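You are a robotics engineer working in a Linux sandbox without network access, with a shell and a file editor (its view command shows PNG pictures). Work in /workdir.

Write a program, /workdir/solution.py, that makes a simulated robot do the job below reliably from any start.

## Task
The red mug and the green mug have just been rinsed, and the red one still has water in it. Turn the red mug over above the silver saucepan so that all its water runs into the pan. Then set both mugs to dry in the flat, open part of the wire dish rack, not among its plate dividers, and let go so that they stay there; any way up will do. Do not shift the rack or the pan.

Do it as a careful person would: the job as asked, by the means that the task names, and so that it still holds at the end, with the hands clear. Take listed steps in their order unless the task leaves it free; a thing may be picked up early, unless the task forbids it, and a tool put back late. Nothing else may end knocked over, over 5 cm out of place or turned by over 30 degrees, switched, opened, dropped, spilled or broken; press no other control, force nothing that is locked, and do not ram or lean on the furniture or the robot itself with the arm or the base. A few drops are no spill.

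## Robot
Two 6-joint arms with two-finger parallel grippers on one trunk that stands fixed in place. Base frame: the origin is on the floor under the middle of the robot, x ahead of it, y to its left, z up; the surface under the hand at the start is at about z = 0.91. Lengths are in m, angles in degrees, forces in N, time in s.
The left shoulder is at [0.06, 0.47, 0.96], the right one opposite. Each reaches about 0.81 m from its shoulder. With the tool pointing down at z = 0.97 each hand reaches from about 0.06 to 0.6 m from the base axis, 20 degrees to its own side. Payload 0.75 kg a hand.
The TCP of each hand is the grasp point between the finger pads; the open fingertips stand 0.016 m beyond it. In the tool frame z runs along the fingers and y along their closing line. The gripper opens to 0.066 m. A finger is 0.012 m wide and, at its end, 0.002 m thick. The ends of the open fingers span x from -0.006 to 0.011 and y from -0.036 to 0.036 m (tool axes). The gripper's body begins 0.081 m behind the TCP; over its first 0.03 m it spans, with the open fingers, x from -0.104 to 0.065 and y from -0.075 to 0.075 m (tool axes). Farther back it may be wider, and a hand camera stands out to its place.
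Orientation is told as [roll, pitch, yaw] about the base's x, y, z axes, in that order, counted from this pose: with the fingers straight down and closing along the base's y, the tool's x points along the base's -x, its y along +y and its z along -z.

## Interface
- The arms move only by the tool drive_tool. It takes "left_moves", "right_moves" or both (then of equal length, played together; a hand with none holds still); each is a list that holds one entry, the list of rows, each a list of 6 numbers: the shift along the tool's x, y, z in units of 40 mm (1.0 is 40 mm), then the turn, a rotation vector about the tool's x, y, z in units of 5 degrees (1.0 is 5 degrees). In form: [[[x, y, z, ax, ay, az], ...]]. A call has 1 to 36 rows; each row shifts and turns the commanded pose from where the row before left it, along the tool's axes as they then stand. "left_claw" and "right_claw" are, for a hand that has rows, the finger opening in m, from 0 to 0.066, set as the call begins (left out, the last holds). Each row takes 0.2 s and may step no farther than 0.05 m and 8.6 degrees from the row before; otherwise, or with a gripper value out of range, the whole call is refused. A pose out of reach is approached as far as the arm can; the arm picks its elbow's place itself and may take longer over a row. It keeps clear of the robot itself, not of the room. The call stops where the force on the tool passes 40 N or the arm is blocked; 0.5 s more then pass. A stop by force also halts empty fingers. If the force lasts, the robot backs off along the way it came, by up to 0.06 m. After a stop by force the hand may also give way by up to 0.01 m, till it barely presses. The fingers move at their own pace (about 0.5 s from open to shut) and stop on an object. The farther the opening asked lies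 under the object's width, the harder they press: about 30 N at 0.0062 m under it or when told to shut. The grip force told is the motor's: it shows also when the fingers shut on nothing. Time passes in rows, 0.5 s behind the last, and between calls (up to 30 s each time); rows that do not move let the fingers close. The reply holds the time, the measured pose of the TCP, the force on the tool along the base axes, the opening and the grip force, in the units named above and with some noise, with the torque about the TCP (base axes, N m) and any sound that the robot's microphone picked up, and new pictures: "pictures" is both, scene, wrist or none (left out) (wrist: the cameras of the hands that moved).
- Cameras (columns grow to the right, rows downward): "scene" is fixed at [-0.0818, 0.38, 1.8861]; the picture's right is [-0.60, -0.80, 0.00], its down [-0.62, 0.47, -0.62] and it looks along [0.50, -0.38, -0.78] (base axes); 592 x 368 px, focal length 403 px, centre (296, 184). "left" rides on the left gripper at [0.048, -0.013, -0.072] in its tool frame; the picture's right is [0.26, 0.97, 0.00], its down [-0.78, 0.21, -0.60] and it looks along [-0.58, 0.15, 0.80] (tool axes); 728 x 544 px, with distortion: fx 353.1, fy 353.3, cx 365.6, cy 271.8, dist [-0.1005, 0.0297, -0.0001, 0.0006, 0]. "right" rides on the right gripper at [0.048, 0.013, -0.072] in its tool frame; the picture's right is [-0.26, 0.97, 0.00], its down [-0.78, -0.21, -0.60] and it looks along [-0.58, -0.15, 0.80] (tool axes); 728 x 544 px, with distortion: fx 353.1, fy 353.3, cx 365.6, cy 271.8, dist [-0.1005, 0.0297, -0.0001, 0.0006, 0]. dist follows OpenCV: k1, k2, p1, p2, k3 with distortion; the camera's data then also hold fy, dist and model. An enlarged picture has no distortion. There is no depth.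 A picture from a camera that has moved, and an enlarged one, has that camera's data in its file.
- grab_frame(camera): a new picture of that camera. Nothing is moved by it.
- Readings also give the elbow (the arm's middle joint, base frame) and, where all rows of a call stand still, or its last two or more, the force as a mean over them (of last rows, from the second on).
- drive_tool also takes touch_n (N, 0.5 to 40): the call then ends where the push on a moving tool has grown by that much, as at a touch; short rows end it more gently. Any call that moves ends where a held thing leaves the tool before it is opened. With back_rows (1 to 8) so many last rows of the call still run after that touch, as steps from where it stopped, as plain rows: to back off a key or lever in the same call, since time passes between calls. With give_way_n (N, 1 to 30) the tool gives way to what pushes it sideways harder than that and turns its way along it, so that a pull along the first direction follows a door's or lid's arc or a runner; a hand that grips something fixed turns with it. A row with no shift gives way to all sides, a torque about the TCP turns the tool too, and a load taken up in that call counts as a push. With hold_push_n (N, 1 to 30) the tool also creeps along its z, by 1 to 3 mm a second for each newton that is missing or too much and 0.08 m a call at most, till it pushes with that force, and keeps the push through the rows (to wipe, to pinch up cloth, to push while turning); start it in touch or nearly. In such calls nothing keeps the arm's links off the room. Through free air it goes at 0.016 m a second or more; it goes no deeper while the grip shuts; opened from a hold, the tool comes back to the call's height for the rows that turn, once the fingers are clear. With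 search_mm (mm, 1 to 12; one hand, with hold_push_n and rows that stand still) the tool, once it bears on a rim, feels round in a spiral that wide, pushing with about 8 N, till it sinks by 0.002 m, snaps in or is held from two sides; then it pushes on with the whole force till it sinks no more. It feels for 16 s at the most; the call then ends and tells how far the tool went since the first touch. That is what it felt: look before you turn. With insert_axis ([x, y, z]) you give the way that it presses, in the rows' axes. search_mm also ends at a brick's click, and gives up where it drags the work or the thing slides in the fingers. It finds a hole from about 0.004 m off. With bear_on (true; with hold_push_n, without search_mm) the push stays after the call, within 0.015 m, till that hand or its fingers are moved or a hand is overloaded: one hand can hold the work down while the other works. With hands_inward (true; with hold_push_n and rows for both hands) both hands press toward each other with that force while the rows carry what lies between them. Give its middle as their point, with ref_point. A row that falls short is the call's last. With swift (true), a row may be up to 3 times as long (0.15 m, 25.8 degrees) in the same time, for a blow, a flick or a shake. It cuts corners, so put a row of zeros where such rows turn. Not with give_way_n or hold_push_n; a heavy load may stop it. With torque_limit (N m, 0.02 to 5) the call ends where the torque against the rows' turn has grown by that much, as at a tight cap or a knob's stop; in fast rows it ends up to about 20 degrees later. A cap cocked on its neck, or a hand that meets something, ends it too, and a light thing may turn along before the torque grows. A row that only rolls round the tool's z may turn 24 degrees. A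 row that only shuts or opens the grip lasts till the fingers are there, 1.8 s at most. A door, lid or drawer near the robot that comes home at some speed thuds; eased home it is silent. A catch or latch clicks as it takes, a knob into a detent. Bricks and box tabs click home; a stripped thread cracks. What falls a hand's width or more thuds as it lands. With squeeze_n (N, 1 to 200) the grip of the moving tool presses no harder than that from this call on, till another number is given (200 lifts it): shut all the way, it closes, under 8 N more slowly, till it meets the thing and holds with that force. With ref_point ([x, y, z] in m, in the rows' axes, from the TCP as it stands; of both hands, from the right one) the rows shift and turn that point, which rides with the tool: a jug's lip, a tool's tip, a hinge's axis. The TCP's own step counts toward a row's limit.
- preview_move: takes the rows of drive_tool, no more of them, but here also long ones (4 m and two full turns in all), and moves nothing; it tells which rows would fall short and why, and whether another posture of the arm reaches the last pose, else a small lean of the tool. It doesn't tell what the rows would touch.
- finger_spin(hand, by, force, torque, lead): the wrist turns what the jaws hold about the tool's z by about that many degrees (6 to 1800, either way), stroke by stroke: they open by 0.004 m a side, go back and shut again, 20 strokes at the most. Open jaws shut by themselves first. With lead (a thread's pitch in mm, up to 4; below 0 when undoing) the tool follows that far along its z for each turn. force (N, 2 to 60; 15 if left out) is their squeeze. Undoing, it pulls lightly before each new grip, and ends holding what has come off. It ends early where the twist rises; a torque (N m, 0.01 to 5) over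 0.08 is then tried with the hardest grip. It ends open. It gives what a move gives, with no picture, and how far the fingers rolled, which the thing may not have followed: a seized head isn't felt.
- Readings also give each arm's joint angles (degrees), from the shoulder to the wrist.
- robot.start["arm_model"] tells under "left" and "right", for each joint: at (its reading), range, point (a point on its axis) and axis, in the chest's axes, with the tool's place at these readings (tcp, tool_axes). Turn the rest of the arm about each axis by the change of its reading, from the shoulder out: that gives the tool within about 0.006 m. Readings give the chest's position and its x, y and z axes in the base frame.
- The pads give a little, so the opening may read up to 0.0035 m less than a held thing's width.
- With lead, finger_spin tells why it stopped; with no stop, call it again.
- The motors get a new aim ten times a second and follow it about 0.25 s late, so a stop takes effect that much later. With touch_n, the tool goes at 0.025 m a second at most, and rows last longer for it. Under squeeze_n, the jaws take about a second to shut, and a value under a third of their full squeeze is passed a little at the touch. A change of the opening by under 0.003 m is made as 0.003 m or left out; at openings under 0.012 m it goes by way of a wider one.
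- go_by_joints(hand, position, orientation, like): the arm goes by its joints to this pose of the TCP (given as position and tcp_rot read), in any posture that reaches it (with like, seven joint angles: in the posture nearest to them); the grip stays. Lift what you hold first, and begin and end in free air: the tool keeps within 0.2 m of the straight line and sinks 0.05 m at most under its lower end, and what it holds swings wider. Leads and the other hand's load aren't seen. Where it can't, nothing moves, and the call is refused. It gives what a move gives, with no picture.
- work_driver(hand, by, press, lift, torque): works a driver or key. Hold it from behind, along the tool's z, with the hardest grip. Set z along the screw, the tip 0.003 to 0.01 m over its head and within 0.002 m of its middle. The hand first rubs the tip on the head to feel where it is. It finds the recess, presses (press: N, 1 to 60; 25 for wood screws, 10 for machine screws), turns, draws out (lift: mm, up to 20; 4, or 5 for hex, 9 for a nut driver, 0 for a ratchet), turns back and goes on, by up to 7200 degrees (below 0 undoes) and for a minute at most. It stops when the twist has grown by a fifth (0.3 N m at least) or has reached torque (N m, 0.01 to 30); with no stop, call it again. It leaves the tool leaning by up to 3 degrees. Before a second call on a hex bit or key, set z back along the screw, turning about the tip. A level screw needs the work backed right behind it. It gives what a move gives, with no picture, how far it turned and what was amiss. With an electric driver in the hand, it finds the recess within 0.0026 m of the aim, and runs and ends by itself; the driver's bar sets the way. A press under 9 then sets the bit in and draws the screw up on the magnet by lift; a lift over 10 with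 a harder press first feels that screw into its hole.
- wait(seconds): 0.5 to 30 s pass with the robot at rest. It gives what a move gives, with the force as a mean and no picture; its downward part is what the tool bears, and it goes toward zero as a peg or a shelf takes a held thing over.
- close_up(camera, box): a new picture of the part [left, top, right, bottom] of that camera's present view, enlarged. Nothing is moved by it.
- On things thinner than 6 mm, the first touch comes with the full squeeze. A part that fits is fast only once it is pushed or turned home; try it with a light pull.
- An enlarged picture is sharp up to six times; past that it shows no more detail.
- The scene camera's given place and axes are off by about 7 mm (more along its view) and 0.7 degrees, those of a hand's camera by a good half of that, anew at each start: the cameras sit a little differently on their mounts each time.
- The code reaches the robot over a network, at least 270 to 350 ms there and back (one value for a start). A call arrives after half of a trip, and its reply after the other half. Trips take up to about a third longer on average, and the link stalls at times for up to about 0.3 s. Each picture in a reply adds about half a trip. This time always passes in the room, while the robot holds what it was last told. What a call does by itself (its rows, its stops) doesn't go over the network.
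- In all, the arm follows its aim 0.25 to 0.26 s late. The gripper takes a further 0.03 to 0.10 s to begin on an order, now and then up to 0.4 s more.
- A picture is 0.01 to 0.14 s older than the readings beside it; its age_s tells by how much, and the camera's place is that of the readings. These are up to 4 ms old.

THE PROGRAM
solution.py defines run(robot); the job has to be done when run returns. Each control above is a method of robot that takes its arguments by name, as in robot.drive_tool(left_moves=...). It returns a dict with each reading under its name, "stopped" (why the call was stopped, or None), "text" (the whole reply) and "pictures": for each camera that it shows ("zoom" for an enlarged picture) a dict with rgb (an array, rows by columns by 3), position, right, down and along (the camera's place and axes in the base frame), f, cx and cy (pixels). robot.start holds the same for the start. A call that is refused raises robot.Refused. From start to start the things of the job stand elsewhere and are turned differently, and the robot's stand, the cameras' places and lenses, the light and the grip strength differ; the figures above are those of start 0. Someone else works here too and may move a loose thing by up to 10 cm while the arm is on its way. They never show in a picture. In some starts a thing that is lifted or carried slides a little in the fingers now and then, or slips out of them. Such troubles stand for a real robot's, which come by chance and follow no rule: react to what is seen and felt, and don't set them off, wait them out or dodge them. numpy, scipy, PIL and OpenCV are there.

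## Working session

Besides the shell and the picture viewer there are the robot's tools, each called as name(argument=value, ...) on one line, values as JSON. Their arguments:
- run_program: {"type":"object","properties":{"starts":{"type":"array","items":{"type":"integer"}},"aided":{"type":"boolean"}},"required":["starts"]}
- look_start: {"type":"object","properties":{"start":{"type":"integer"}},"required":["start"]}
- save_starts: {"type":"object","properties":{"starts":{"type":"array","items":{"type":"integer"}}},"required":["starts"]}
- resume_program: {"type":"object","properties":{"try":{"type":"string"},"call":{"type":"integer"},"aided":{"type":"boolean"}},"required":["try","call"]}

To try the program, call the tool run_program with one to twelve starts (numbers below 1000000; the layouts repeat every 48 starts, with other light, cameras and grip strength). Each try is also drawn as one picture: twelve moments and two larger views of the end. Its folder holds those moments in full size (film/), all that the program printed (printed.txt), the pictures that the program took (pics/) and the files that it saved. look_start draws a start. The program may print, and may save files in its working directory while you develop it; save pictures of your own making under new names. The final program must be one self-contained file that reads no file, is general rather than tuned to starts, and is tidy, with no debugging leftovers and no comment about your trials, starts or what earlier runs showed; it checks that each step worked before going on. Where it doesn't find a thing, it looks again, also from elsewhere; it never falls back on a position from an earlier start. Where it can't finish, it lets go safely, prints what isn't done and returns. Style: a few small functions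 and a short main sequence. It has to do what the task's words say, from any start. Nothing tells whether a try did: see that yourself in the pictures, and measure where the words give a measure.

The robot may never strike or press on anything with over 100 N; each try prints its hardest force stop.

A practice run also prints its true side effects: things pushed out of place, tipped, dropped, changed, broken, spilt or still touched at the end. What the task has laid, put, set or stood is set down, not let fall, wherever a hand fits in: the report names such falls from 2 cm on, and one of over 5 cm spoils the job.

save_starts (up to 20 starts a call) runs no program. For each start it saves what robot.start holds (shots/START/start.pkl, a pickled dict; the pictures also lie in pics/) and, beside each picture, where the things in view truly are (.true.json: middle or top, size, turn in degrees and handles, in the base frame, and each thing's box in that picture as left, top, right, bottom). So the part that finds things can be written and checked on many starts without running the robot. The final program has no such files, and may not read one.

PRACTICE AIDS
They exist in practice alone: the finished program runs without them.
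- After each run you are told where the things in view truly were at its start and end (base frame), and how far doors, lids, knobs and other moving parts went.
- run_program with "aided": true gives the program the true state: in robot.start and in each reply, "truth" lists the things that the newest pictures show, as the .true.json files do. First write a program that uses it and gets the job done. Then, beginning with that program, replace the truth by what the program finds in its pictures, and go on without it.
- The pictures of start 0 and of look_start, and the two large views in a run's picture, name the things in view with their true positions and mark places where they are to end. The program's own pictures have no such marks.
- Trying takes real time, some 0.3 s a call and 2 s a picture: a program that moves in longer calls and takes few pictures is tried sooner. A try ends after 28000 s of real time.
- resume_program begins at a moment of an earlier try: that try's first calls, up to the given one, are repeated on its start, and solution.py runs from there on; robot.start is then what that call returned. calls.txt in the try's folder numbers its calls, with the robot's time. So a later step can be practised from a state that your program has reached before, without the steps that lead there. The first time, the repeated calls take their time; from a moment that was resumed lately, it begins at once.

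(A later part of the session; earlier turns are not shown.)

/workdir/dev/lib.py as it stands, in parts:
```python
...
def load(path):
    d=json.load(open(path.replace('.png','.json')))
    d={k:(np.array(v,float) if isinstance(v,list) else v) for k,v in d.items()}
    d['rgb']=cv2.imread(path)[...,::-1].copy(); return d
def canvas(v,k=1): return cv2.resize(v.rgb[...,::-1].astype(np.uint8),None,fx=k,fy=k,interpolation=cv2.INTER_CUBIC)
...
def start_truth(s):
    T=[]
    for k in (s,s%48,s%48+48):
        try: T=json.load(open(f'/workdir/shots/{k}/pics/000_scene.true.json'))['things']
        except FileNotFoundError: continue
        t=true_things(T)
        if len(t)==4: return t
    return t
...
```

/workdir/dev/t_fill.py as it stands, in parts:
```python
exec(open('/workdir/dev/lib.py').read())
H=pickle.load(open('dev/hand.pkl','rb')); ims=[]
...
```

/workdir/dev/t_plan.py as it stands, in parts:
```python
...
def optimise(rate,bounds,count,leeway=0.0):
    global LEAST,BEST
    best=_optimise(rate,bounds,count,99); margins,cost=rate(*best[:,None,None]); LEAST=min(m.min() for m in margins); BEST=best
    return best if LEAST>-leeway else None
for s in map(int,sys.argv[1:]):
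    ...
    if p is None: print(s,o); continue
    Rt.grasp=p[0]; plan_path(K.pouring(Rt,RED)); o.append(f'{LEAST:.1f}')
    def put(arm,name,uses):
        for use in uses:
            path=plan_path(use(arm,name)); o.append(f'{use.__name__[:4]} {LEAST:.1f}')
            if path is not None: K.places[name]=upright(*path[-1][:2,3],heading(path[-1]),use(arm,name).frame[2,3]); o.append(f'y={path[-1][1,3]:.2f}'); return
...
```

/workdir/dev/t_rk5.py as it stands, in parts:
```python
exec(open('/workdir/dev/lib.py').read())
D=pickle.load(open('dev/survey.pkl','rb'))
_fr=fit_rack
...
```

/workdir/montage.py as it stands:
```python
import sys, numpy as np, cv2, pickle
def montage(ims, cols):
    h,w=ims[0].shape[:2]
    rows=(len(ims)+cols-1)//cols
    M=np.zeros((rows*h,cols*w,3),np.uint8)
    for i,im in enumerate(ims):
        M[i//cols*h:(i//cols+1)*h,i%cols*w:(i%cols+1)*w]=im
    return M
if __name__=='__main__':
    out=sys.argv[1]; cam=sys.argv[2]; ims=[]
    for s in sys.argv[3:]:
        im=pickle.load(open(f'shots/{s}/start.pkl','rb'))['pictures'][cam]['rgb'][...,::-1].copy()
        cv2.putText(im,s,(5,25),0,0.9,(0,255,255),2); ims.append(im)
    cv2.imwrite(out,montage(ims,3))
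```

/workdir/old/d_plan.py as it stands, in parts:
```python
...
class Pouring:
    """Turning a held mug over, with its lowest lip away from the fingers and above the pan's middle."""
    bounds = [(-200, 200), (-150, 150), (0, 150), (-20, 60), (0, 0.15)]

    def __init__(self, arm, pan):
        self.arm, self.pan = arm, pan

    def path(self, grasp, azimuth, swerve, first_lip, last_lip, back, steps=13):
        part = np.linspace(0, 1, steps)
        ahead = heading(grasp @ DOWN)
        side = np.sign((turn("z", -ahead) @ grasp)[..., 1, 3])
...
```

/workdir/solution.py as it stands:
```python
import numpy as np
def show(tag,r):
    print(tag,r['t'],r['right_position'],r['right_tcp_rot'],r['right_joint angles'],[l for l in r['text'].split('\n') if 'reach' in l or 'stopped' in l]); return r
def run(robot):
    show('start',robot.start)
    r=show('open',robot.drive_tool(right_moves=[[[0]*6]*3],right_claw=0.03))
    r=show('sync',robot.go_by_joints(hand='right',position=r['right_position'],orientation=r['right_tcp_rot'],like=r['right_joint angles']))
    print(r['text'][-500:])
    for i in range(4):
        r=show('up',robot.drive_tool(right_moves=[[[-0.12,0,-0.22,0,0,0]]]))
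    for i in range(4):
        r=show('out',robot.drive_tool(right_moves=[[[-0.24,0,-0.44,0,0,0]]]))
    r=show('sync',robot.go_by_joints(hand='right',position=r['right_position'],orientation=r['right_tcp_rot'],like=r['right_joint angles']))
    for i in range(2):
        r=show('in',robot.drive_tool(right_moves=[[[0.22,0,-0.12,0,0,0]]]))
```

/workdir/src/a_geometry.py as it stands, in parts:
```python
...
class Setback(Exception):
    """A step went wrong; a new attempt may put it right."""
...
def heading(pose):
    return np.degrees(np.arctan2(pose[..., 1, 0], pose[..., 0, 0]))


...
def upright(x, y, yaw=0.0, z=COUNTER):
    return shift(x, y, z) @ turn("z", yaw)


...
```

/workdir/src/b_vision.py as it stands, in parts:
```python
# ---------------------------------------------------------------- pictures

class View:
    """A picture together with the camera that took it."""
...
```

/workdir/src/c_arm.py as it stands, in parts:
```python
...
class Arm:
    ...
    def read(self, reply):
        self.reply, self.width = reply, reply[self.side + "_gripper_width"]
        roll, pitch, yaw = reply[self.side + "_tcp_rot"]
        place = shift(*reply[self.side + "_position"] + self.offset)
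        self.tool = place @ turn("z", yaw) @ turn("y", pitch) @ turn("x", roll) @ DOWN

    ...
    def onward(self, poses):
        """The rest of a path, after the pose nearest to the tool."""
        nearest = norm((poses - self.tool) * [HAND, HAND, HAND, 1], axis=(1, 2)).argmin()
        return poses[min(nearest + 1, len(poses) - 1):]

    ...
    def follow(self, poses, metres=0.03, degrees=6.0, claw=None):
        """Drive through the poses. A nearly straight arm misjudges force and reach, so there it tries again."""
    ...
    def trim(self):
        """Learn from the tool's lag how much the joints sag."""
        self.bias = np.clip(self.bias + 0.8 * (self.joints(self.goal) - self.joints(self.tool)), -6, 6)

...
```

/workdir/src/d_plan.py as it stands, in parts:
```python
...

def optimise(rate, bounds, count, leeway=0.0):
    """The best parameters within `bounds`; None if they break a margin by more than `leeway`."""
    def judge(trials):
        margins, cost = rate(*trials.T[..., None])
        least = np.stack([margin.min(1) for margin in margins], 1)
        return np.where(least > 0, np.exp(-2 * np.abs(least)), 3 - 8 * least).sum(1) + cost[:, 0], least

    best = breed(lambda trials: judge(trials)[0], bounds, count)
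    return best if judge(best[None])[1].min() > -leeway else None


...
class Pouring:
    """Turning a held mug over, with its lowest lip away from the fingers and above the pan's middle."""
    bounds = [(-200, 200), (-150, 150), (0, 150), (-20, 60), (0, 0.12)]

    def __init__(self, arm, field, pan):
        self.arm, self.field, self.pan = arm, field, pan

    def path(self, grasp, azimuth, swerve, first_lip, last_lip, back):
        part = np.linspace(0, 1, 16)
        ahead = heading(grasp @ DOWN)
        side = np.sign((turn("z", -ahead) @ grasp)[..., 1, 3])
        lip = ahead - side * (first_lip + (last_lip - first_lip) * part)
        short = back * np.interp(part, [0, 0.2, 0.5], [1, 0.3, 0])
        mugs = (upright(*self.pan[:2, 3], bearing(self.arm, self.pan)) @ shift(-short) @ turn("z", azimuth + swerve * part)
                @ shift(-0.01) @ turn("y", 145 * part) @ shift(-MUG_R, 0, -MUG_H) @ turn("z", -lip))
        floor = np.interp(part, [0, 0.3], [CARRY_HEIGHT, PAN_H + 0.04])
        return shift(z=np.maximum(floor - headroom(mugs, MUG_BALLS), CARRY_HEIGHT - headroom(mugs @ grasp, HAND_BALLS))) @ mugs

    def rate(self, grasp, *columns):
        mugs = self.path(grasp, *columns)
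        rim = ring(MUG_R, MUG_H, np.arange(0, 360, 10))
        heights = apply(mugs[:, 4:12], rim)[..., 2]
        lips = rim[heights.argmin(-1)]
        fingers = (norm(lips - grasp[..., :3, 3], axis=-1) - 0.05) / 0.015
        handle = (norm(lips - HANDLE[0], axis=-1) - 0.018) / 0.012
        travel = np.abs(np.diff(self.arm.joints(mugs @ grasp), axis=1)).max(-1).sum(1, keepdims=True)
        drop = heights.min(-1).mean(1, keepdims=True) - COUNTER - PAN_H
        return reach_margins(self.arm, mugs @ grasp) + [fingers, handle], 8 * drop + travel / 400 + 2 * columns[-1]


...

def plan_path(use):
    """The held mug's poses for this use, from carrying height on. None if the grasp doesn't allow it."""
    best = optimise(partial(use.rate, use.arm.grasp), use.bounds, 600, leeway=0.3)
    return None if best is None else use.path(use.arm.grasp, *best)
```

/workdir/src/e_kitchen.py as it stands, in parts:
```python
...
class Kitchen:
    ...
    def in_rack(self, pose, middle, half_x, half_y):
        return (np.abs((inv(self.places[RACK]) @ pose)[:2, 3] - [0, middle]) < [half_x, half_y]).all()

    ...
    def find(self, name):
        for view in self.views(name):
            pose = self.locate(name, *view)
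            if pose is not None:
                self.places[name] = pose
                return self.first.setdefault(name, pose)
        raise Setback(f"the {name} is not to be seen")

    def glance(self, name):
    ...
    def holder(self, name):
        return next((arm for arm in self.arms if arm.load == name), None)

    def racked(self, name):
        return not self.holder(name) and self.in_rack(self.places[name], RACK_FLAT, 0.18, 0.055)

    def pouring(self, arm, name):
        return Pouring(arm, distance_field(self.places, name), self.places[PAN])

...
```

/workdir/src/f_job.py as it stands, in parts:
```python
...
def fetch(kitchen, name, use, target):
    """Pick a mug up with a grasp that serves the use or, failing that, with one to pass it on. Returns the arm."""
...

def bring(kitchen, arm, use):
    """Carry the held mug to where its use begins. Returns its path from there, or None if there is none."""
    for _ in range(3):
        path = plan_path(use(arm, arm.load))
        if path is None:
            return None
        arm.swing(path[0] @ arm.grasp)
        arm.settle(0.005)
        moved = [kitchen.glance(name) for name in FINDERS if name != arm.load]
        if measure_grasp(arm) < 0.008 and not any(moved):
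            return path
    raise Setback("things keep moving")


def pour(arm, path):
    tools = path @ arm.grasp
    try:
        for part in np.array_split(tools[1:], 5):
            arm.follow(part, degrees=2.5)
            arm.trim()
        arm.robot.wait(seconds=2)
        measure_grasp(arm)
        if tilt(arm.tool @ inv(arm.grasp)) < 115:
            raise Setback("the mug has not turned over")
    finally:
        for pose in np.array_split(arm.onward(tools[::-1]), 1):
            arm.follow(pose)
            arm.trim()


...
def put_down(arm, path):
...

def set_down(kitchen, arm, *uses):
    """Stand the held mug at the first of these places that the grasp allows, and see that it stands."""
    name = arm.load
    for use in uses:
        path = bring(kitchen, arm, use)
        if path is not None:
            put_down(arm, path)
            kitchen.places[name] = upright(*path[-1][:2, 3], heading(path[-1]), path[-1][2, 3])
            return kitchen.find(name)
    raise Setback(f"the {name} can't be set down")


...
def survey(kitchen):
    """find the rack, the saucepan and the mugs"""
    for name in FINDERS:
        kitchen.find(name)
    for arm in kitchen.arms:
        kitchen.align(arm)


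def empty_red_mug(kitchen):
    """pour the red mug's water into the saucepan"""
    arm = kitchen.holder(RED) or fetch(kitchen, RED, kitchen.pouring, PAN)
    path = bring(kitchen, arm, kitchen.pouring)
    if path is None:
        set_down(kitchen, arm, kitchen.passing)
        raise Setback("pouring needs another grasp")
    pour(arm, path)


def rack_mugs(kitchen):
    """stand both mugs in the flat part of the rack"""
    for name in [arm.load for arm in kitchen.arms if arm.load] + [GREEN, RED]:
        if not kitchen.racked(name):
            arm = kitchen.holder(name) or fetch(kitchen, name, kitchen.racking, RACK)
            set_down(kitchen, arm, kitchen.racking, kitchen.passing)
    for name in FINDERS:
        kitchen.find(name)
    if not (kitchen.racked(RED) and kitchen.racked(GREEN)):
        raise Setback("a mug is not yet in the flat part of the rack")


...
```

View /workdir/v/a.png

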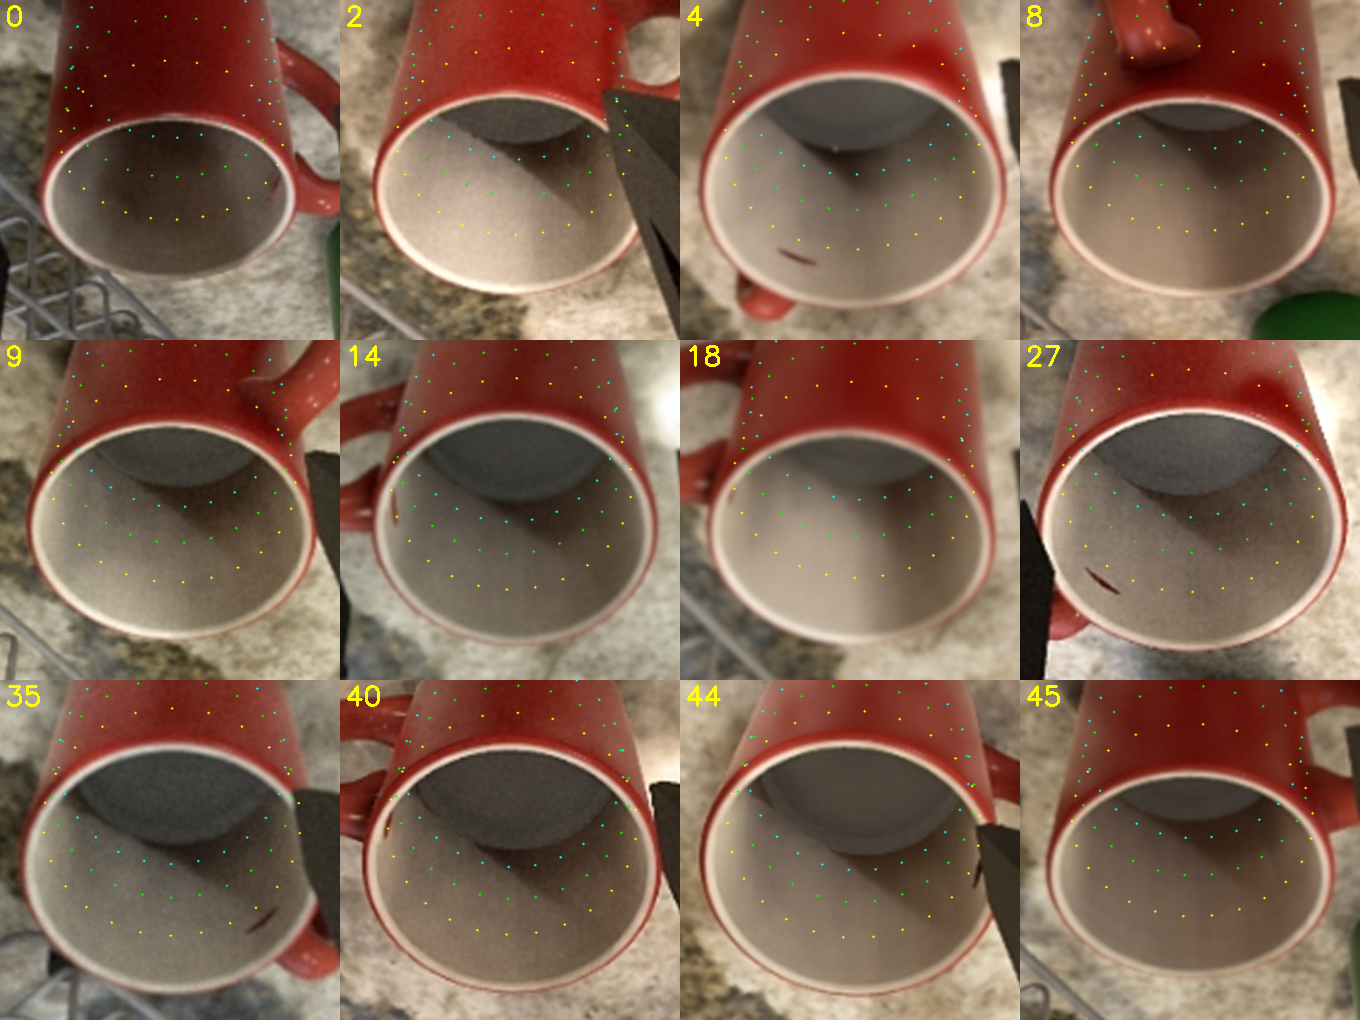

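```bash
cd /workdir && python - <<'E'
p='src/d_plan.py'; s=open(p).read()
s=s.replace("np.interp(part, [0, 0.2, 0.5], [1, 0.3, 0])","np.interp(part, [0.1, 0.35, 0.55], [1, 0.2, 0])").replace("(-20, 60), (0, 0.12)]","(-20, 60), (0, 0.15)]")
s=s.replace('''def optimise(rate, bounds, count, leeway=0.0):
    """The best parameters within `bounds`; None if they break a margin by more than `leeway`."""''','''def optimise(rate, bounds, count, needed=0.0):
    """The best parameters within `bounds`; None if they don't keep the `needed` margin."""''')
s=s.replace(".min() > -leeway else",".min() > needed else")
s=s.replace("def plan_path(use):","def plan_path(use, needed):").replace("600, leeway=0.3)","600, needed)")
open(p,'w').write(s)
p='src/f_job.py'; s=open(p).read()
s=s.replace("def bring(kitchen, arm, use):","def bring(kitchen, arm, use, needed=-0.3):").replace("plan_path(use(arm, arm.load))","plan_path(use(arm, arm.load), needed)")
s=s.replace('''def set_down(kitchen, arm, *uses):
    """Stand the held mug at the first of these places that the grasp allows, and see that it stands."""
    name = arm.load
    for use in uses:
        path = bring(kitchen, arm, use)
        if path is not None:
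            put_down(arm, path)
            kitchen.places[name] = upright(*path[-1][:2, 3], heading(path[-1]), path[-1][2, 3])
            return kitchen.find(name)
    raise Setback(f"the {name} can't be set down")
''','''def set_down(kitchen, arm, path=None):
    """Stand the held mug at the end of the path, or else on the counter, and see that it stands."""
    name = arm.load
    path = bring(kitchen, arm, kitchen.passing) if path is None else path
    if path is None:
        raise Setback(f"the {name} can't be set down")
    put_down(arm, path)
    kitchen.places[name] = path[-1]
    kitchen.find(name)
''')
s=s.replace("set_down(kitchen, arm, kitchen.passing)","set_down(kitchen, arm)")
s=s.replace('''        if not kitchen.racked(name):
            arm = kitchen.holder(name) or fetch(kitchen, name, kitchen.racking, RACK)
            set_down(kitchen, arm, kitchen.racking, kitchen.passing)
''','''        if arm := kitchen.holder(name):
            set_down(kitchen, arm, bring(kitchen, arm, kitchen.racking, needed=0.5))
        elif not kitchen.racked(name):
            arm = fetch(kitchen, name, kitchen.racking, RACK)
            set_down(kitchen, arm, bring(kitchen, arm, kitchen.racking))
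''')
s=s.replace('''        for pose in np.array_split(arm.onward(tools[::-1]), 1):
            arm.follow(pose)
            arm.trim()
''','''        way_back = arm.onward(tools[::-1])
        for first in range(0, len(way_back), 5):
            arm.follow(way_back[first:first + 5])
            arm.trim()
''')
open(p,'w').write(s)
p='src/e_kitchen.py'; s=open(p).read()
s=s.replace("return not self.holder(name) and self.in_rack(","return self.in_rack(")
s=s.replace('''                return self.first.setdefault(name, pose)
''','''                self.first.setdefault(name, pose)
                return
''')
open(p,'w').write(s)
p='dev/tail.py'; s=open(p).read()
s=s.replace("leeway=0.0","needed=0.0").replace("count,99)","count,-99)").replace(">-leeway",">needed")
open(p,'w').write(s)
p='dev/t_plan.py'; s=open(p).read()
s=s.replace("leeway=0.0","needed=0.0").replace("count,99)","count,-99)").replace(">-leeway",">needed").replace("plan_path(K.pouring(Rt,RED))","plan_path(K.pouring(Rt,RED),-0.3)").replace("plan_path(use(arm,name))","plan_path(use(arm,name),0.5 if arm is Rt and use==K.racking else -0.3)")
open(p,'w').write(s)
E
(python dev/t_plan.py 10 46 8 12 39 40 > /tmp/a.txt 2>&1 & python dev/t_plan.py 45 11 29 37 1 3 > /tmp/b.txt 2>&1; wait); sort -n /tmp/a.txt /tmp/b.txt; cat src/*.py dev/tail.py > solution.py; python -m pyflakes solution.py 2>/dev/null | head; wc -l src/*.py
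```

```text
1 pour 1.6 back 0.02 1.6 rack 0.7 y=-0.04 | g l-rack 1.7 rack 1.6 y=0.21 OK 12s
3 pour 1.6 back 0.00 1.6 rack 1.4 y=-0.08 | g l-rack 1.7 rack 1.9 y=0.15 OK 13s
8 pour 1.6 back 0.11 1.6 rack -4.7 pass 2.3 y=0.08 | g l-rack 1.8 rack 1.8 y=0.33 | r l-rack 1.4 rack 1.3 y=0.23 OK 19s
10 pour 0.7 back 0.14 1.5 rack -4.8 pass 1.4 y=0.03 | g l-rack 0.9 rack 0.9 y=0.35 | r l-rack 0.8 rack 0.7 y=0.21 OK 20s
11 pour 1.6 back 0.12 1.6 rack 0.3 pass 2.4 y=-0.03 | g l-rack 1.9 rack 1.9 y=0.20 | r l-rack 1.3 rack 1.3 y=0.07 OK 19s
12 pour 1.6 back 0.01 1.6 rack 0.4 pass 2.0 y=0.05 | g l-rack 1.6 rack 1.6 y=0.15 | r l-rack 1.0 rack 0.9 y=0.00 OK 19s
29 pour 1.6 back 0.12 1.6 rack -0.3 pass 2.0 y=0.05 | g l-rack 1.2 rack 1.3 y=0.22 | r l-rack 1.0 rack 1.0 y=0.09 OK 19s
37 pour 1.5 back 0.07 1.6 rack 0.9 y=-0.02 | g l-rack 1.6 rack 1.6 y=0.22 OK 12s
39 pour 1.6 back 0.03 1.6 rack 0.2 pass 2.4 y=-0.10 | g l-rack 1.4 rack 1.5 y=0.23 | r l-rack 1.2 rack 1.2 y=0.10 OK 19s
40 pour 1.5 back 0.00 1.5 rack 0.3 pass 2.3 y=0.03 | g l-rack 1.8 rack 1.8 y=0.17 | r l-rack 1.1 rack 1.1 y=0.02 OK 17s
45 pour 1.6 back 0.12 1.6 rack 0.5 pass 2.4 y=0.05 | g l-rack 1.5 rack 1.5 y=0.17 | r l-rack 1.0 rack 1.0 y=0.02 OK 18s
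46 pour 1.6 back 0.14 1.6 rack -0.2 pass 2.0 y=0.08 | g l-rack 1.4 rack 1.3 y=0.22 | r l-rack 1.0 rack 1.1 y=0.08 OK 20s
  107 src/a_geometry.py
  294 src/b_vision.py
  154 src/c_arm.py
  164 src/d_plan.py
  112 src/e_kitchen.py
  186 src/f_job.py
 1017 total
```

run_program(starts=[0,1,10,45], aided=true)

```text
start 0: the program ran to its end; ended at 371 s after 151 calls; force stops 0; side effects: none; picture: runs/017_start0/film.png
truly, at the start (base frame, m): mug middle [0.363, 0.128, 0.957], turned 138.0 degrees; saucepan middle [0.415, -0.15, 0.977], turned -179.0 degrees; dish rack top [0.537, 0.2, 0.934], turned -90.0 degrees; mug middle [0.322, 0.291, 0.957], turned -169.0 degrees; mug middle [0.56, -0.51, 0.957], turned -120.0 degrees; tumbler middle [0.55, -0.375, 0.956], turned -90.0 degrees; mug middle [0.38, -0.768, 0.957], turned -90.0 degrees; teapot lid middle [0.6, -0.724, 1.039], turned -90.0 degrees; crockery cupboard drawer middle [0.49, -0.545, 0.785], slid to 0.0 (shut 0.0, open 0.487); teapot middle [0.6, -0.72, 0.969], turned -90.0 degrees; measuring jug middle [0.71, -0.46, 0.982], turned -110.0 degrees
truly, at the end (base frame, m): mug middle [0.549, 0.18, 0.981], turned 135.0 degrees; saucepan middle [0.415, -0.15, 0.977], turned -179.0 degrees; dish rack top [0.537, 0.2, 0.934], turned -90.0 degrees; mug middle [0.542, 0.29, 0.981], turned -132.0 degrees; mug middle [0.38, -0.768, 0.957], turned -90.0 degrees
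truly, parts that move: crockery cupboard drawer slides from 0 (shut) to 487 (open) mm: 0 at the start, 0 to 0 on the way, 0 at the end; spray bottle trigger turns from 0 (shut) to 20 (open) degrees: -0 at the start, -0 to -0 on the way, -0 at the end; kettle switch turns from 0 (shut) to 14 (open) degrees: 0 at the start, 0 to 0 on the way, 0 at the end; kettle lid turns from 0 (shut) to 82 (open) degrees: -0 at the start, -0 to -0 on the way, -0 at the end

start 1: the program ran to its end; ended at 387 s after 167 calls; force stops 0; side effects: none; picture: runs/017_start1/film.png
truly, at the start (base frame, m): mug middle [0.338, -0.032, 0.957], turned -171.0 degrees; saucepan middle [0.508, -0.257, 0.977], turned -178.0 degrees; dish rack top [0.557, 0.083, 0.934], turned -91.0 degrees; mug middle [0.369, 0.147, 0.957], turned 128.0 degrees; tumbler middle [0.6, -0.475, 0.956], turned -90.0 degrees; mug middle [0.61, -0.61, 0.957], turned -120.0 degrees
truly, at the end (base frame, m): mug middle [0.552, 0.044, 0.981], turned -98.0 degrees; saucepan middle [0.508, -0.257, 0.977], turned -178.0 degrees; mug middle [0.576, 0.183, 0.981], turned -114.0 degrees; mug middle [0.43, -0.868, 0.957], turned -90.0 degrees

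start 10: the program ran to its end; ended at 874 s after 304 calls; force stops 0; side effects: none; picture: runs/017_start10/film.png
truly, at the start (base frame, m): mug middle [0.531, 0.031, 0.957], turned 12.0 degrees; saucepan middle [0.762, -0.174, 0.977], turned -9.0 degrees; dish rack top [0.737, 0.2, 0.934], turned -90.0 degrees; mug middle [0.564, 0.176, 0.957], turned 4.0 degrees; mug middle [0.58, -0.768, 0.957], turned -90.0 degrees
truly, at the end (base frame, m): mug middle [0.517, 0.059, 0.957], turned -59.0 degrees; saucepan middle [0.762, -0.174, 0.977], turned -9.0 degrees; dish rack top [0.737, 0.2, 0.934], turned -90.0 degrees; mug middle [0.564, 0.176, 0.957], turned 4.0 degrees
truly, parts that move: dishwasher program dial turns from 0 (shut) to 240 (open) degrees: 0 at the start, 0 to 0 on the way, 0 at the end; crockery cupboard drawer slides from 0 (shut) to 487 (open) mm: 0 at the start, 0 to 0 on the way, 0 at the end

start 45: the program ran to its end; ended at 271 s after 107 calls; force stops 0; side effects: none; picture: runs/017_start45/film.png
truly, at the start (base frame, m): mug middle [0.383, 0.036, 0.957], turned 171.0 degrees; saucepan middle [0.623, -0.292, 0.977], turned 179.0 degrees; dish rack top [0.587, 0.05, 0.934], turned -90.0 degrees; mug middle [0.385, 0.202, 0.957], turned 37.0 degrees; tumbler middle [0.6, -0.525, 0.956], turned -90.0 degrees; mug middle [0.61, -0.66, 0.957], turned -120.0 degrees
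truly, at the end (base frame, m): mug middle [0.592, -0.088, 0.981], turned -152.0 degrees; saucepan middle [0.623, -0.292, 0.977], turned 179.0 degrees; dish rack top [0.587, 0.05, 0.934], turned -90.0 degrees; mug middle [0.585, 0.152, 0.981], turned 39.0 degrees; mug middle [0.43, -0.918, 0.957], turned -90.0 degrees
```

```bash
cd /workdir; cat runs/017_start0/out.txt | cut -c1-190; echo; head -60 runs/017_start10/out.txt | cut -c1-190; grep -c . runs/017_start10/out.txt; grep -h "Setback\|STOP\|Not done" runs/017_start{1,10,45}/out.txt | cut -c1-200
```

```text
[4 11] locate dish rack 0.07 (0.650 0.205 0.910 h-90 t0) T(0.620 0.200 0.910 h-90 t0) m=(1137, 1155) rack=0.81
[6 11] locate saucepan 0.07 (0.524 -0.146 0.910 h-178 t0) T(0.497 -0.149 0.910 h-179 t0) pan=0.45 at=[ 0.524 -0.146]
[8 11] locate red mug 0.07 (0.400 0.120 0.910 h139 t0) T(0.377 0.115 0.909 h138 t0) tilt0 m=(117, 214)
[10 11] locate green mug 0.07 (0.363 0.298 0.910 h-168 t0) T(0.341 0.295 0.909 h-169 t0) tilt0 m=(195, 214)
[12 30] align left [27.  2. -7.] m=(974, 1074) rack=0.72
[16 55] align right [27.  4. -5.] m=(994, 1135) rack=0.64
[19 71] locate red mug 0.11 (0.400 0.120 0.910 h139 t0) T(0.377 0.115 0.909 h138 t0) tilt0 m=(113, 214)
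[22 84] locate red mug 0.12 (0.409 0.118 0.910 h139 t0) T(0.377 0.115 0.909 h138 t0) tilt0 m=(101, 214)
[22 84] plan [3.4 2.6 1.6 4.4 0.9 2.6 0.7 3.1 5.8] [ 32.14   0.25  35.     0.12 -69.75 -35.18 118.48  53.75   0.  ] 1.32
[22 84] == pick_up right
[27 95]   confirm [ 6.2 -1.2 -2.3] (0.408 0.119 0.908 h135 t1) m=(78, 186)
[30 98]   confirm [-1.5  1.6 -0.2] (0.407 0.121 0.908 h139 t1) m=(75, 185)
[35 104]   confirm [-2.2  1.7 -0.4] (0.405 0.123 0.907 h139 t2) m=(48, 194)
[38 114]   grasp slid 12.4 [-1.9 -6.6  7.8 -4.7  0.4 -0. ] w 0.0048 (0.356 0.025 1.059 h139 t5) T(0.323 0.021 1.060 h142 t0) tilt4 m=(54, 196)
[38 114] plan [2.8 2.6 1.7 4.4] [-65.95 -22.13 108.15  54.21   0.  ] 0.87
[41 121] locate dish rack 0.11 (0.650 0.205 0.910 h-90 t0) T(0.620 0.200 0.910 h-90 t0) m=(1134, 1155) rack=0.81
[42 121] locate saucepan 0.11 None T(0.497 -0.149 0.910 h-179 t0) pan=0.33 at=[ 0.526 -0.148]
[43 121] locate green mug 0.11 (0.363 0.299 0.910 h-168 t0) T(0.341 0.295 0.909 h-169 t0) tilt0 m=(193, 214)
[44 121]   grasp slid 7.8 [ 5.5 -3.6  2.9 -1.  -2.2 -0.7] w 0.0048 (0.480 -0.115 1.063 h125 t2) T(0.451 -0.122 1.069 h128 t0) tilt3 m=(67, 200)
[44 121] == pour right
[51 148]   grasp slid 5.9 [-1.3 -2.4 -3.5 -1.   1.7 -0. ] w 0.0048 (0.507 -0.118 1.281 h29 t144) T(0.504 -0.157 1.212 h24 t0) tilt147 m=(58, 202)
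[54 158] plan [ 0.  -0.1  0.1  2.6] [ 0.15 -0.   -7.57  0.01 11.95 27.81] 1.50
[54 158] plan [6.4 4.5 0.6 2.6] [-0.09  0.02  9.45  0.12  0.    0.  ] 0.19
[56 162] locate dish rack 0.11 (0.650 0.205 0.910 h-90 t0) T(0.620 0.200 0.910 h-90 t0) m=(1134, 1155) rack=0.81
[57 162] locate saucepan 0.11 None T(0.497 -0.149 0.910 h-179 t0) pan=0.38 at=[ 0.53  -0.152]
[58 162] locate green mug 0.11 (0.363 0.299 0.910 h-167 t0) T(0.341 0.295 0.909 h-169 t0) tilt0 m=(189, 214)
[59 162]   grasp slid 2.7 [ 1.4  0.2  0.3  0.2 -1.9  0. ] w 0.0046 (0.329 0.011 1.065 h120 t2) T(0.298 0.003 1.067 h124 t0) tilt3 m=(61, 202)
[59 162] == put_down right
[68 183]   lowered [-1.9  0.1 -2.3] [0.3 1.1 6.9] [10.5, 23.5, 19.6] (0.385 0.119 0.908 h119 t2)
[73 200] locate red mug 0.11 (0.379 0.115 0.910 h123 t0) T(0.356 0.110 0.909 h123 t0) tilt0 m=(114, 214)
[74 200] locate green mug 0.11 (0.363 0.299 0.910 h-167 t0) T(0.341 0.295 0.909 h-169 t0) tilt0 m=(192, 214)
[76 209] locate green mug 0.12 (0.360 0.295 0.910 h-167 t0) T(0.341 0.295 0.909 h-169 t0) tilt0 m=(155, 214)
[76 209] plan [2.4 1.8 2.3 2.7 2.5 2.6 6.3 4.6 8.2] [-0.71  0.9   8.91  0.   -0.1   0.01 45.92  0.    0.    8.52] 0.40
[76 209] == pick_up left
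[79 215]   confirm [ 2.2 -5.1  1.5] (0.362 0.289 0.912 h-167 t3) m=(168, 205)
[81 217]   confirm None None m=(3, 188)
[81 217] Setback: the green mug has been moved
[83 224] locate green mug 0.11 (0.410 0.222 0.910 h-167 t0) T(0.388 0.219 0.909 h-167 t0) tilt0 m=(194, 213)
[85 232] locate green mug 0.12 (0.407 0.220 0.910 h-165 t0) T(0.388 0.219 0.909 h-167 t0) tilt0 m=(177, 214)
[85 232] plan [2.2 1.6 2.2 2.7 2.2 2.6 4.5 3.7 1.2] [34.67  0.31  8.44  0.   -0.11  0.01 53.25  0.    0.01  8.43] 0.38
[85 232] == pick_up left
[87 240]   confirm [ 0.6 -1.2  0.3] (0.409 0.217 0.910 h-163 t2) m=(183, 205)
[89 242]   confirm [ 2.6  1.2 -0.7] (0.411 0.218 0.910 h-165 t3) m=(155, 207)
[92 246]   confirm [ 2.3  1.2 -0.8] (0.413 0.220 0.909 h-165 t2) m=(114, 209)
[95 254]   grasp slid 5.0 [-3.6  1.9  2.6 -0.1  0.7  0. ] w 0.0046 (0.411 0.220 1.060 h-165 t2) T(0.385 0.219 1.060 h-165 t0) tilt0 m=(105, 209)
[95 254] plan [1.9 1.8 2.5 2.7] [-0.1   0.01 47.9   0.    0.    9.43] 0.38
[99 262] locate dish rack 0.11 (0.650 0.204 0.910 h-90 t0) T(0.620 0.200 0.910 h-90 t0) m=(949, 1155) rack=0.6
[100 262] locate saucepan 0.11 (0.522 -0.144 0.910 h-178 t0) T(0.497 -0.149 0.910 h-179 t0) pan=0.43 at=[ 0.522 -0.144]
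[101 262] locate red mug 0.11 (0.379 0.115 0.910 h125 t0) T(0.356 0.110 0.909 h123 t0) tilt0 m=(112, 214)
[102 262]   grasp slid 0.9 [ 0.1 -0.4  0.4 -0.  -0.2 -0.1] w 0.0046 (0.580 0.307 1.073 h-132 t9) T(0.547 0.307 1.073 h-132 t0) tilt9 m=(96, 208)
[102 262] == put_down left
[109 279]   lowered [ 1.5  0.7 -2.5] [2.8 3.3 4.9] [15.9, -4.1, 17.1] (0.583 0.308 0.932 h-133 t1)
[113 291] locate green mug 0.11 (0.580 0.307 0.934 h-133 t0) T(0.554 0.304 0.933 h-132 t0) tilt0 m=(131, 214)
[114 291] locate red mug 0.11 (0.379 0.115 0.910 h124 t0) T(0.356 0.110 0.909 h123 t0) tilt0 m=(118, 214)
[116 300] locate red mug 0.12 (0.377 0.116 0.910 h125 t0) T(0.356 0.110 0.909 h123 t0) tilt0 m=(112, 214)
[116 300] plan [1.5 2.  2.3 2.7 3.2 2.6 3.6 6.7 8.4] [ 7.6  -0.04 19.88  0.    0.03  0.02  3.49  0.02  0.   13.08] 0.80
[116 300] == pick_up left
[118 308]   confirm [-2.4  1.7 -1.5] (0.376 0.116 0.909 h127 t1) m=(113, 194)
[121 311]   confirm [ 2.1  1.  -0.9] (0.376 0.117 0.908 h125 t1) m=(93, 200)
[124 315]   confirm [ 2.7  0.8 -1. ] (0.379 0.117 0.907 h125 t2) m=(66, 213)
[127 324]   grasp slid 4.3 [-4.3  0.4  0.1  0.5  0.6  0. ] w 0.0053 (0.376 0.113 1.059 h125 t2) T(0.354 0.108 1.062 h121 t0) tilt1 m=(65, 213)
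[127 324] plan [1.5 1.9 2.3 2.8] [ 0.03  0.02  3.51  0.02  0.07 12.94] 0.69
[130 330] locate dish rack 0.11 (0.650 0.205 0.910 h-90 t0) T(0.620 0.200 0.910 h-90 t0) m=(916, 1155) rack=0.56
[131 330] locate saucepan 0.11 (0.522 -0.144 0.910 h-178 t0) T(0.497 -0.149 0.910 h-179 t0) pan=0.44 at=[ 0.522 -0.144]
[132 330] locate green mug 0.11 (0.581 0.307 0.934 h180 t0) T(0.554 0.304 0.933 h-132 t0) tilt0 m=(134, 214)
[133 330]   grasp slid 1.0 [-0.9 -0.3  0.3  0.3  0.3 -0.2] w 0.0053 (0.570 0.178 1.070 h140 t13) T(0.539 0.179 1.069 h136 t0) tilt13 m=(78, 213)
[133 330] == put_down left
[142 349]   lowered [ 1.5 -1.  -2.5] [0.8 1.  8.6] [13.0, -10.4, 19.0] (0.590 0.167 0.932 h140 t2)
[147 365] locate red mug 0.11 (0.587 0.171 0.934 h136 t0) T(0.562 0.167 0.933 h135 t0) tilt0 m=(97, 214)
[148 365] locate dish rack 0.11 (0.650 0.205 0.910 h-90 t0) T(0.620 0.200 0.910 h-90 t0) m=(1050, 1155) rack=0.72
[149 365] locate saucepan 0.11 (0.522 -0.144 0.910 h-178 t0) T(0.497 -0.149 0.910 h-179 t0) pan=0.43 at=[ 0.522 -0.144]
[150 365] locate red mug 0.11 (0.588 0.171 0.934 h139 t0) T(0.562 0.167 0.933 h135 t0) tilt0 m=(98, 214)
[151 365] locate green mug 0.11 (0.581 0.307 0.934 h-132 t0) T(0.555 0.304 0.933 h-132 t0) tilt0 m=(139, 214)
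[151 365] END cpu 57

[4 11] locate dish rack 0.07 (0.813 0.209 0.910 h-90 t0) T(0.820 0.200 0.910 h-90 t0) m=(1052, 1154) rack=0.69
[6 11] locate saucepan 0.07 (0.672 -0.158 0.910 h-9 t0) T(0.681 -0.161 0.910 h-9 t0) pan=0.64 at=[ 0.672 -0.158]
[8 11] locate red mug 0.07 (0.503 0.027 0.910 h13 t0) T(0.512 0.027 0.909 h12 t0) tilt0 m=(107, 214)
[10 11] locate green mug 0.07 (0.534 0.179 0.910 h3 t0) T(0.545 0.175 0.909 h4 t0) tilt0 m=(115, 213)
[13 32] align left [-17.   9.  -3.] m=(988, 1155) rack=0.62
[18 58] align right [-9.  7. -8.] m=(942, 1155) rack=0.54
[21 74] locate red mug 0.11 (0.503 0.028 0.910 h11 t0) T(0.512 0.027 0.909 h12 t0) tilt0 m=(108, 214)
[24 86] locate red mug 0.12 (0.494 0.048 0.910 h20 t0) T(0.512 0.027 0.909 h12 t0) tilt0 m=(85, 214)
[24 86] plan [ 1.5  2.4  1.6  3.3 -1.   2.6  2.8  5.7  6. ] [-16.78  -0.71  35.     0.12 108.47  11.54 148.09  48.91   0.14] 1.67
[24 86] plan [-5.5  2.3  1.5  3.7  2.2  2.7  2.5  1.9  5.1] [  46.36    0.66   35.      0.07 -134.69    9.28  150.     60.      0.15] 1.72
[24 86] plan [ 7.1  5.7  1.4  2.6 -1.   2.6  2.9  5.8  6. ] [-17.84  -0.57  35.     0.12  -0.08   0.02 -18.15   0.11   0.     0.  ] 0.67
[24 86] plan [2.1 2.8 2.2 2.8 1.9 2.7 8.8 3.6 4.8] [-20.93  -0.63  27.55   0.09  -0.03   0.02 -26.54   0.07   0.     0.  ] 0.37
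[26 112] == pick_up left
[29 124]   confirm [  7.5 -20.1   1.5] (0.506 0.026 0.912 h7 t3) m=(98, 214)
[31 126]   confirm [ 1.5 -0.9 -1.7] (0.509 0.026 0.910 h20 t4) m=(92, 193)
[36 132]   confirm [-1.8 -0.5 -0.7] (0.507 0.026 0.909 h20 t3) m=(69, 203)
[39 141]   grasp slid 18.2 [ 11.  -12.2   6.7  -0.7  -2.4   0. ] w 0.0063 (0.461 0.073 1.062 h20 t5) T(0.459 0.077 1.071 h0 t0) tilt6 m=(72, 214)
[39 141] plan [-5.8  1.9  1.8 -0.2] [125.97  16.89 150.    60.     0.15] 1.46
[39 141] plan [2.1 2.4 2.3 2.8] [ -0.03   0.02 -17.31   0.06   0.     0.  ] 0.06
[42 147] locate dish rack 0.11 (0.813 0.209 0.910 h-90 t0) T(0.820 0.200 0.910 h-90 t0) m=(1052, 1154) rack=0.68
[43 147] locate saucepan 0.11 (0.670 -0.160 0.910 h-8 t0) T(0.681 -0.161 0.910 h-9 t0) pan=0.58 at=[ 0.67 -0.16]
[44 147] locate green mug 0.11 (0.535 0.180 0.910 h3 t0) T(0.545 0.175 0.909 h4 t0) tilt0 m=(115, 213)
[45 147]   grasp slid 10.9 [ 0.2  2.7  6.7 -0.3 -2.9 -0.8] w 0.0063 (0.453 0.114 1.069 h23 t3) T(0.457 0.115 1.073 h4 t0) tilt1 m=(63, 213)
[45 147] plan [2.4 1.9 2.3 2.8] [ -0.04   0.02 -15.18   0.06   0.     0.  ] 0.08
[50 160] locate dish rack 0.11 (0.813 0.209 0.910 h-90 t0) T(0.820 0.200 0.910 h-90 t0) m=(1047, 1154) rack=0.68
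[51 160] locate saucepan 0.11 (0.670 -0.160 0.910 h-8 t0) T(0.681 -0.161 0.910 h-9 t0) pan=0.57 at=[ 0.67 -0.16]
[52 160] locate green mug 0.11 (0.535 0.180 0.910 h5 t0) T(0.545 0.175 0.909 h4 t0) tilt0 m=(117, 213)
[53 160]   grasp slid 8.8 [-0.2 -3.6 -7.  -0.8  1.3  1.9] w 0.0063 (0.452 0.112 1.059 h26 t2) T(0.457 0.114 1.067 h5 t0) tilt2 m=(68, 214)
[53 160] plan [2.1 2.4 2.2 2.8] [ -0.03   0.01 -18.03   0.06   0.     0.  ] 0.07
[55 168] locate dish rack 0.11 (0.813 0.209 0.910 h-90 t0) T(0.820 0.200 0.910 h-90 t0) m=(1047, 1154) rack=0.68
[56 168] locate saucepan 0.11 (0.674 -0.160 0.910 h-10 t0) T(0.681 -0.161 0.910 h-9 t0) pan=0.57 at=[ 0.674 -0.16 ]
[57 168] locate green mug 0.11 (0.535 0.179 0.910 h4 t0) T(0.545 0.175 0.909 h4 t0) tilt0 m=(113, 213)
[58 168]   grasp slid 7.7 [-0.5  2.9  5.5  0.7 -1.5 -0.9] w 0.0063 (0.450 0.118 1.066 h23 t1) T(0.456 0.118 1.069 h3 t0) tilt2 m=(63, 213)
[58 168] == put_down left
[65 185]   lowered [ 0.4 -0.4 -5.2] [1.4 0.3 8.1] [9.0, -8.5, 16.2] (0.499 0.074 0.905 h24 t1)
[70 200] locate red mug 0.11 (0.494 0.076 0.910 h3 t0) T(0.505 0.073 0.909 h3 t0) tilt0 m=(141, 214)
[70 200] Setback: pouring needs another grasp
[71 200] locate red mug 0.11 (0.494 0.076 0.910 h3 t0) T(0.505 0.073 0.909 h3 t0) tilt0 m=(130, 214)
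[74 214] locate red mug 0.12 (0.483 0.091 0.910 h2 t0) T(0.505 0.073 0.909 h3 t0) tilt0 m=(96, 214)
[74 214] plan [ 1.6  2.5  1.6  4.1 -1.6  2.4  1.7  4.1  2.8] [-18.18  -0.81  35.     0.12 104.63  15.97 150.    48.29   0.15] 1.68
[74 214] plan [-5.5  2.2  1.5  2.5  2.3  2.7  4.6  4.1  1.9] [ 29.48  -0.31  35.     0.12 134.28  -6.79 150.    60.     0.15] 1.78
[74 214] plan [ 7.1  6.2  1.4  2.7 -1.6  2.4  8.   3.3  2.8] [17.47  0.43 35.    0.12 -0.08  0.02 17.38  0.11  0.    0.  ] 0.67
[74 214] plan [2.1 3.  2.1 2.8 2.2 2.6 8.5 2.9 2.2] [-28.04  -0.85  25.35   0.07  -0.03   0.02 -19.02   0.07   0.     0.  ] 0.34
[76 242] == pick_up left
[79 254]   confirm [ 2.  -2.4  1. ] (0.500 0.072 0.911 h-2 t3) m=(95, 197)
[82 257]   confirm [-0.2 -0.7 -1.4] (0.500 0.072 0.910 h2 t3) m=(98, 193)
[85 261]   confirm [-1.  -0.3 -1. ] (0.500 0.072 0.909 h2 t3) m=(66, 199)
[88 269]   grasp slid 13.7 [10.8 -8.2  1.2  0.8 -2.8  0. ] w 0.0044 (0.459 0.108 1.033 h2 t4) T(0.463 0.108 1.037 h-13 t0) tilt3 m=(72, 214)
[88 269] plan [-6.   1.9  1.6 -0. ] [115.58  29.91 149.54  60.     0.15] 1.43
[88 269] plan [2.1 2.7 2.2 2.8] [ -0.03   0.02 -13.33   0.07   0.     0.  ] 0.08
[93 279] locate dish rack 0.11 (0.813 0.209 0.910 h-90 t0) T(0.820 0.200 0.910 h-90 t0) m=(1045, 1154) rack=0.68
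[94 279] locate saucepan 0.11 (0.674 -0.160 0.910 h-10 t0) T(0.681 -0.161 0.910 h-9 t0) pan=0.59 at=[ 0.674 -0.16 ]
[95 279] locate green mug 0.11 (0.534 0.180 0.910 h3 t0) T(0.545 0.175 0.909 h4 t0) tilt0 m=(114, 213)
[96 279]   grasp slid 1.2 [ 0.  -0.4  1.  -0.2  0.1 -0. ] w 0.0044 (0.447 0.119 1.061 h16 t1) T(0.453 0.120 1.063 h1 t0) tilt3 m=(78, 214)
[96 279] == put_down left
[103 296]   lowered [ 0.  -0.7 -3. ] [ 0.8 -2.2  4.4] [9.3, -9.0, 13.8] (0.499 0.074 0.907 h16 t1)
[108 313] locate red mug 0.11 (0.492 0.077 0.910 h3 t0) T(0.503 0.073 0.909 h2 t0) tilt0 m=(139, 214)
[108 313] Setback: pouring needs another grasp
[109 313] locate red mug 0.11 (0.492 0.077 0.910 h2 t0) T(0.503 0.073 0.909 h2 t0) tilt0 m=(141, 214)
[112 326] locate red mug 0.12 (0.482 0.092 0.910 h4 t0) T(0.503 0.073 0.909 h2 t0) tilt0 m=(98, 213)
166
[70 200] Setback: pouring needs another grasp
[108 313] Setback: pouring needs another grasp
[147 424] Setback: pouring needs another grasp
[186 534] Setback: pouring needs another grasp
[228 644] Setback: pouring needs another grasp
[266 762] Setback: pouring needs another grasp
[304 874] Setback: pouring needs another grasp
[304 874] Not done: pour the red mug's water into the saucepan
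[304 874] Not done: stand both mugs in the flat part of the rack
```

```bash
cd /workdir && cat > dev/t_pan.py <<'E'
exec(open('/workdir/dev/lib.py').read())
D=pickle.load(open('dev/survey.pkl','rb'))
V=[(f's{s}',d['zooms'][2],d['truth']['pan']) for s,d in D.items()]
for s in (0,1,10,45):
    L=pickle.load(open(f'runs/017_start{s}/log.pkl','rb')); T=start_truth(s)[PAN]
    idx=[int(l[1:].split()[0]) for l in open(f'runs/017_start{s}/out.txt') if 'locate saucepan' in l][:3]
    V+=[(f'r{s}.{i}',L[i][2]['pictures']['zoom'],T) for i in idx]
V+=[(f'h{s}',d['rpan'],d['truth']['pan']) for s,d in D.items()]
pickle.dump(V,open('dev/pan.pkl','wb'))
ims=[]
for n,p,T in V[12:24]:
    im=canvas(View(p))[:,112:480].copy(); cv2.putText(im,n,(5,25),0,0.8,(0,255,255),2); ims.append(im)
cv2.imwrite('v/a.png',montage(ims,4))
E
python dev/t_pan.py
```

```text
(no output)
```

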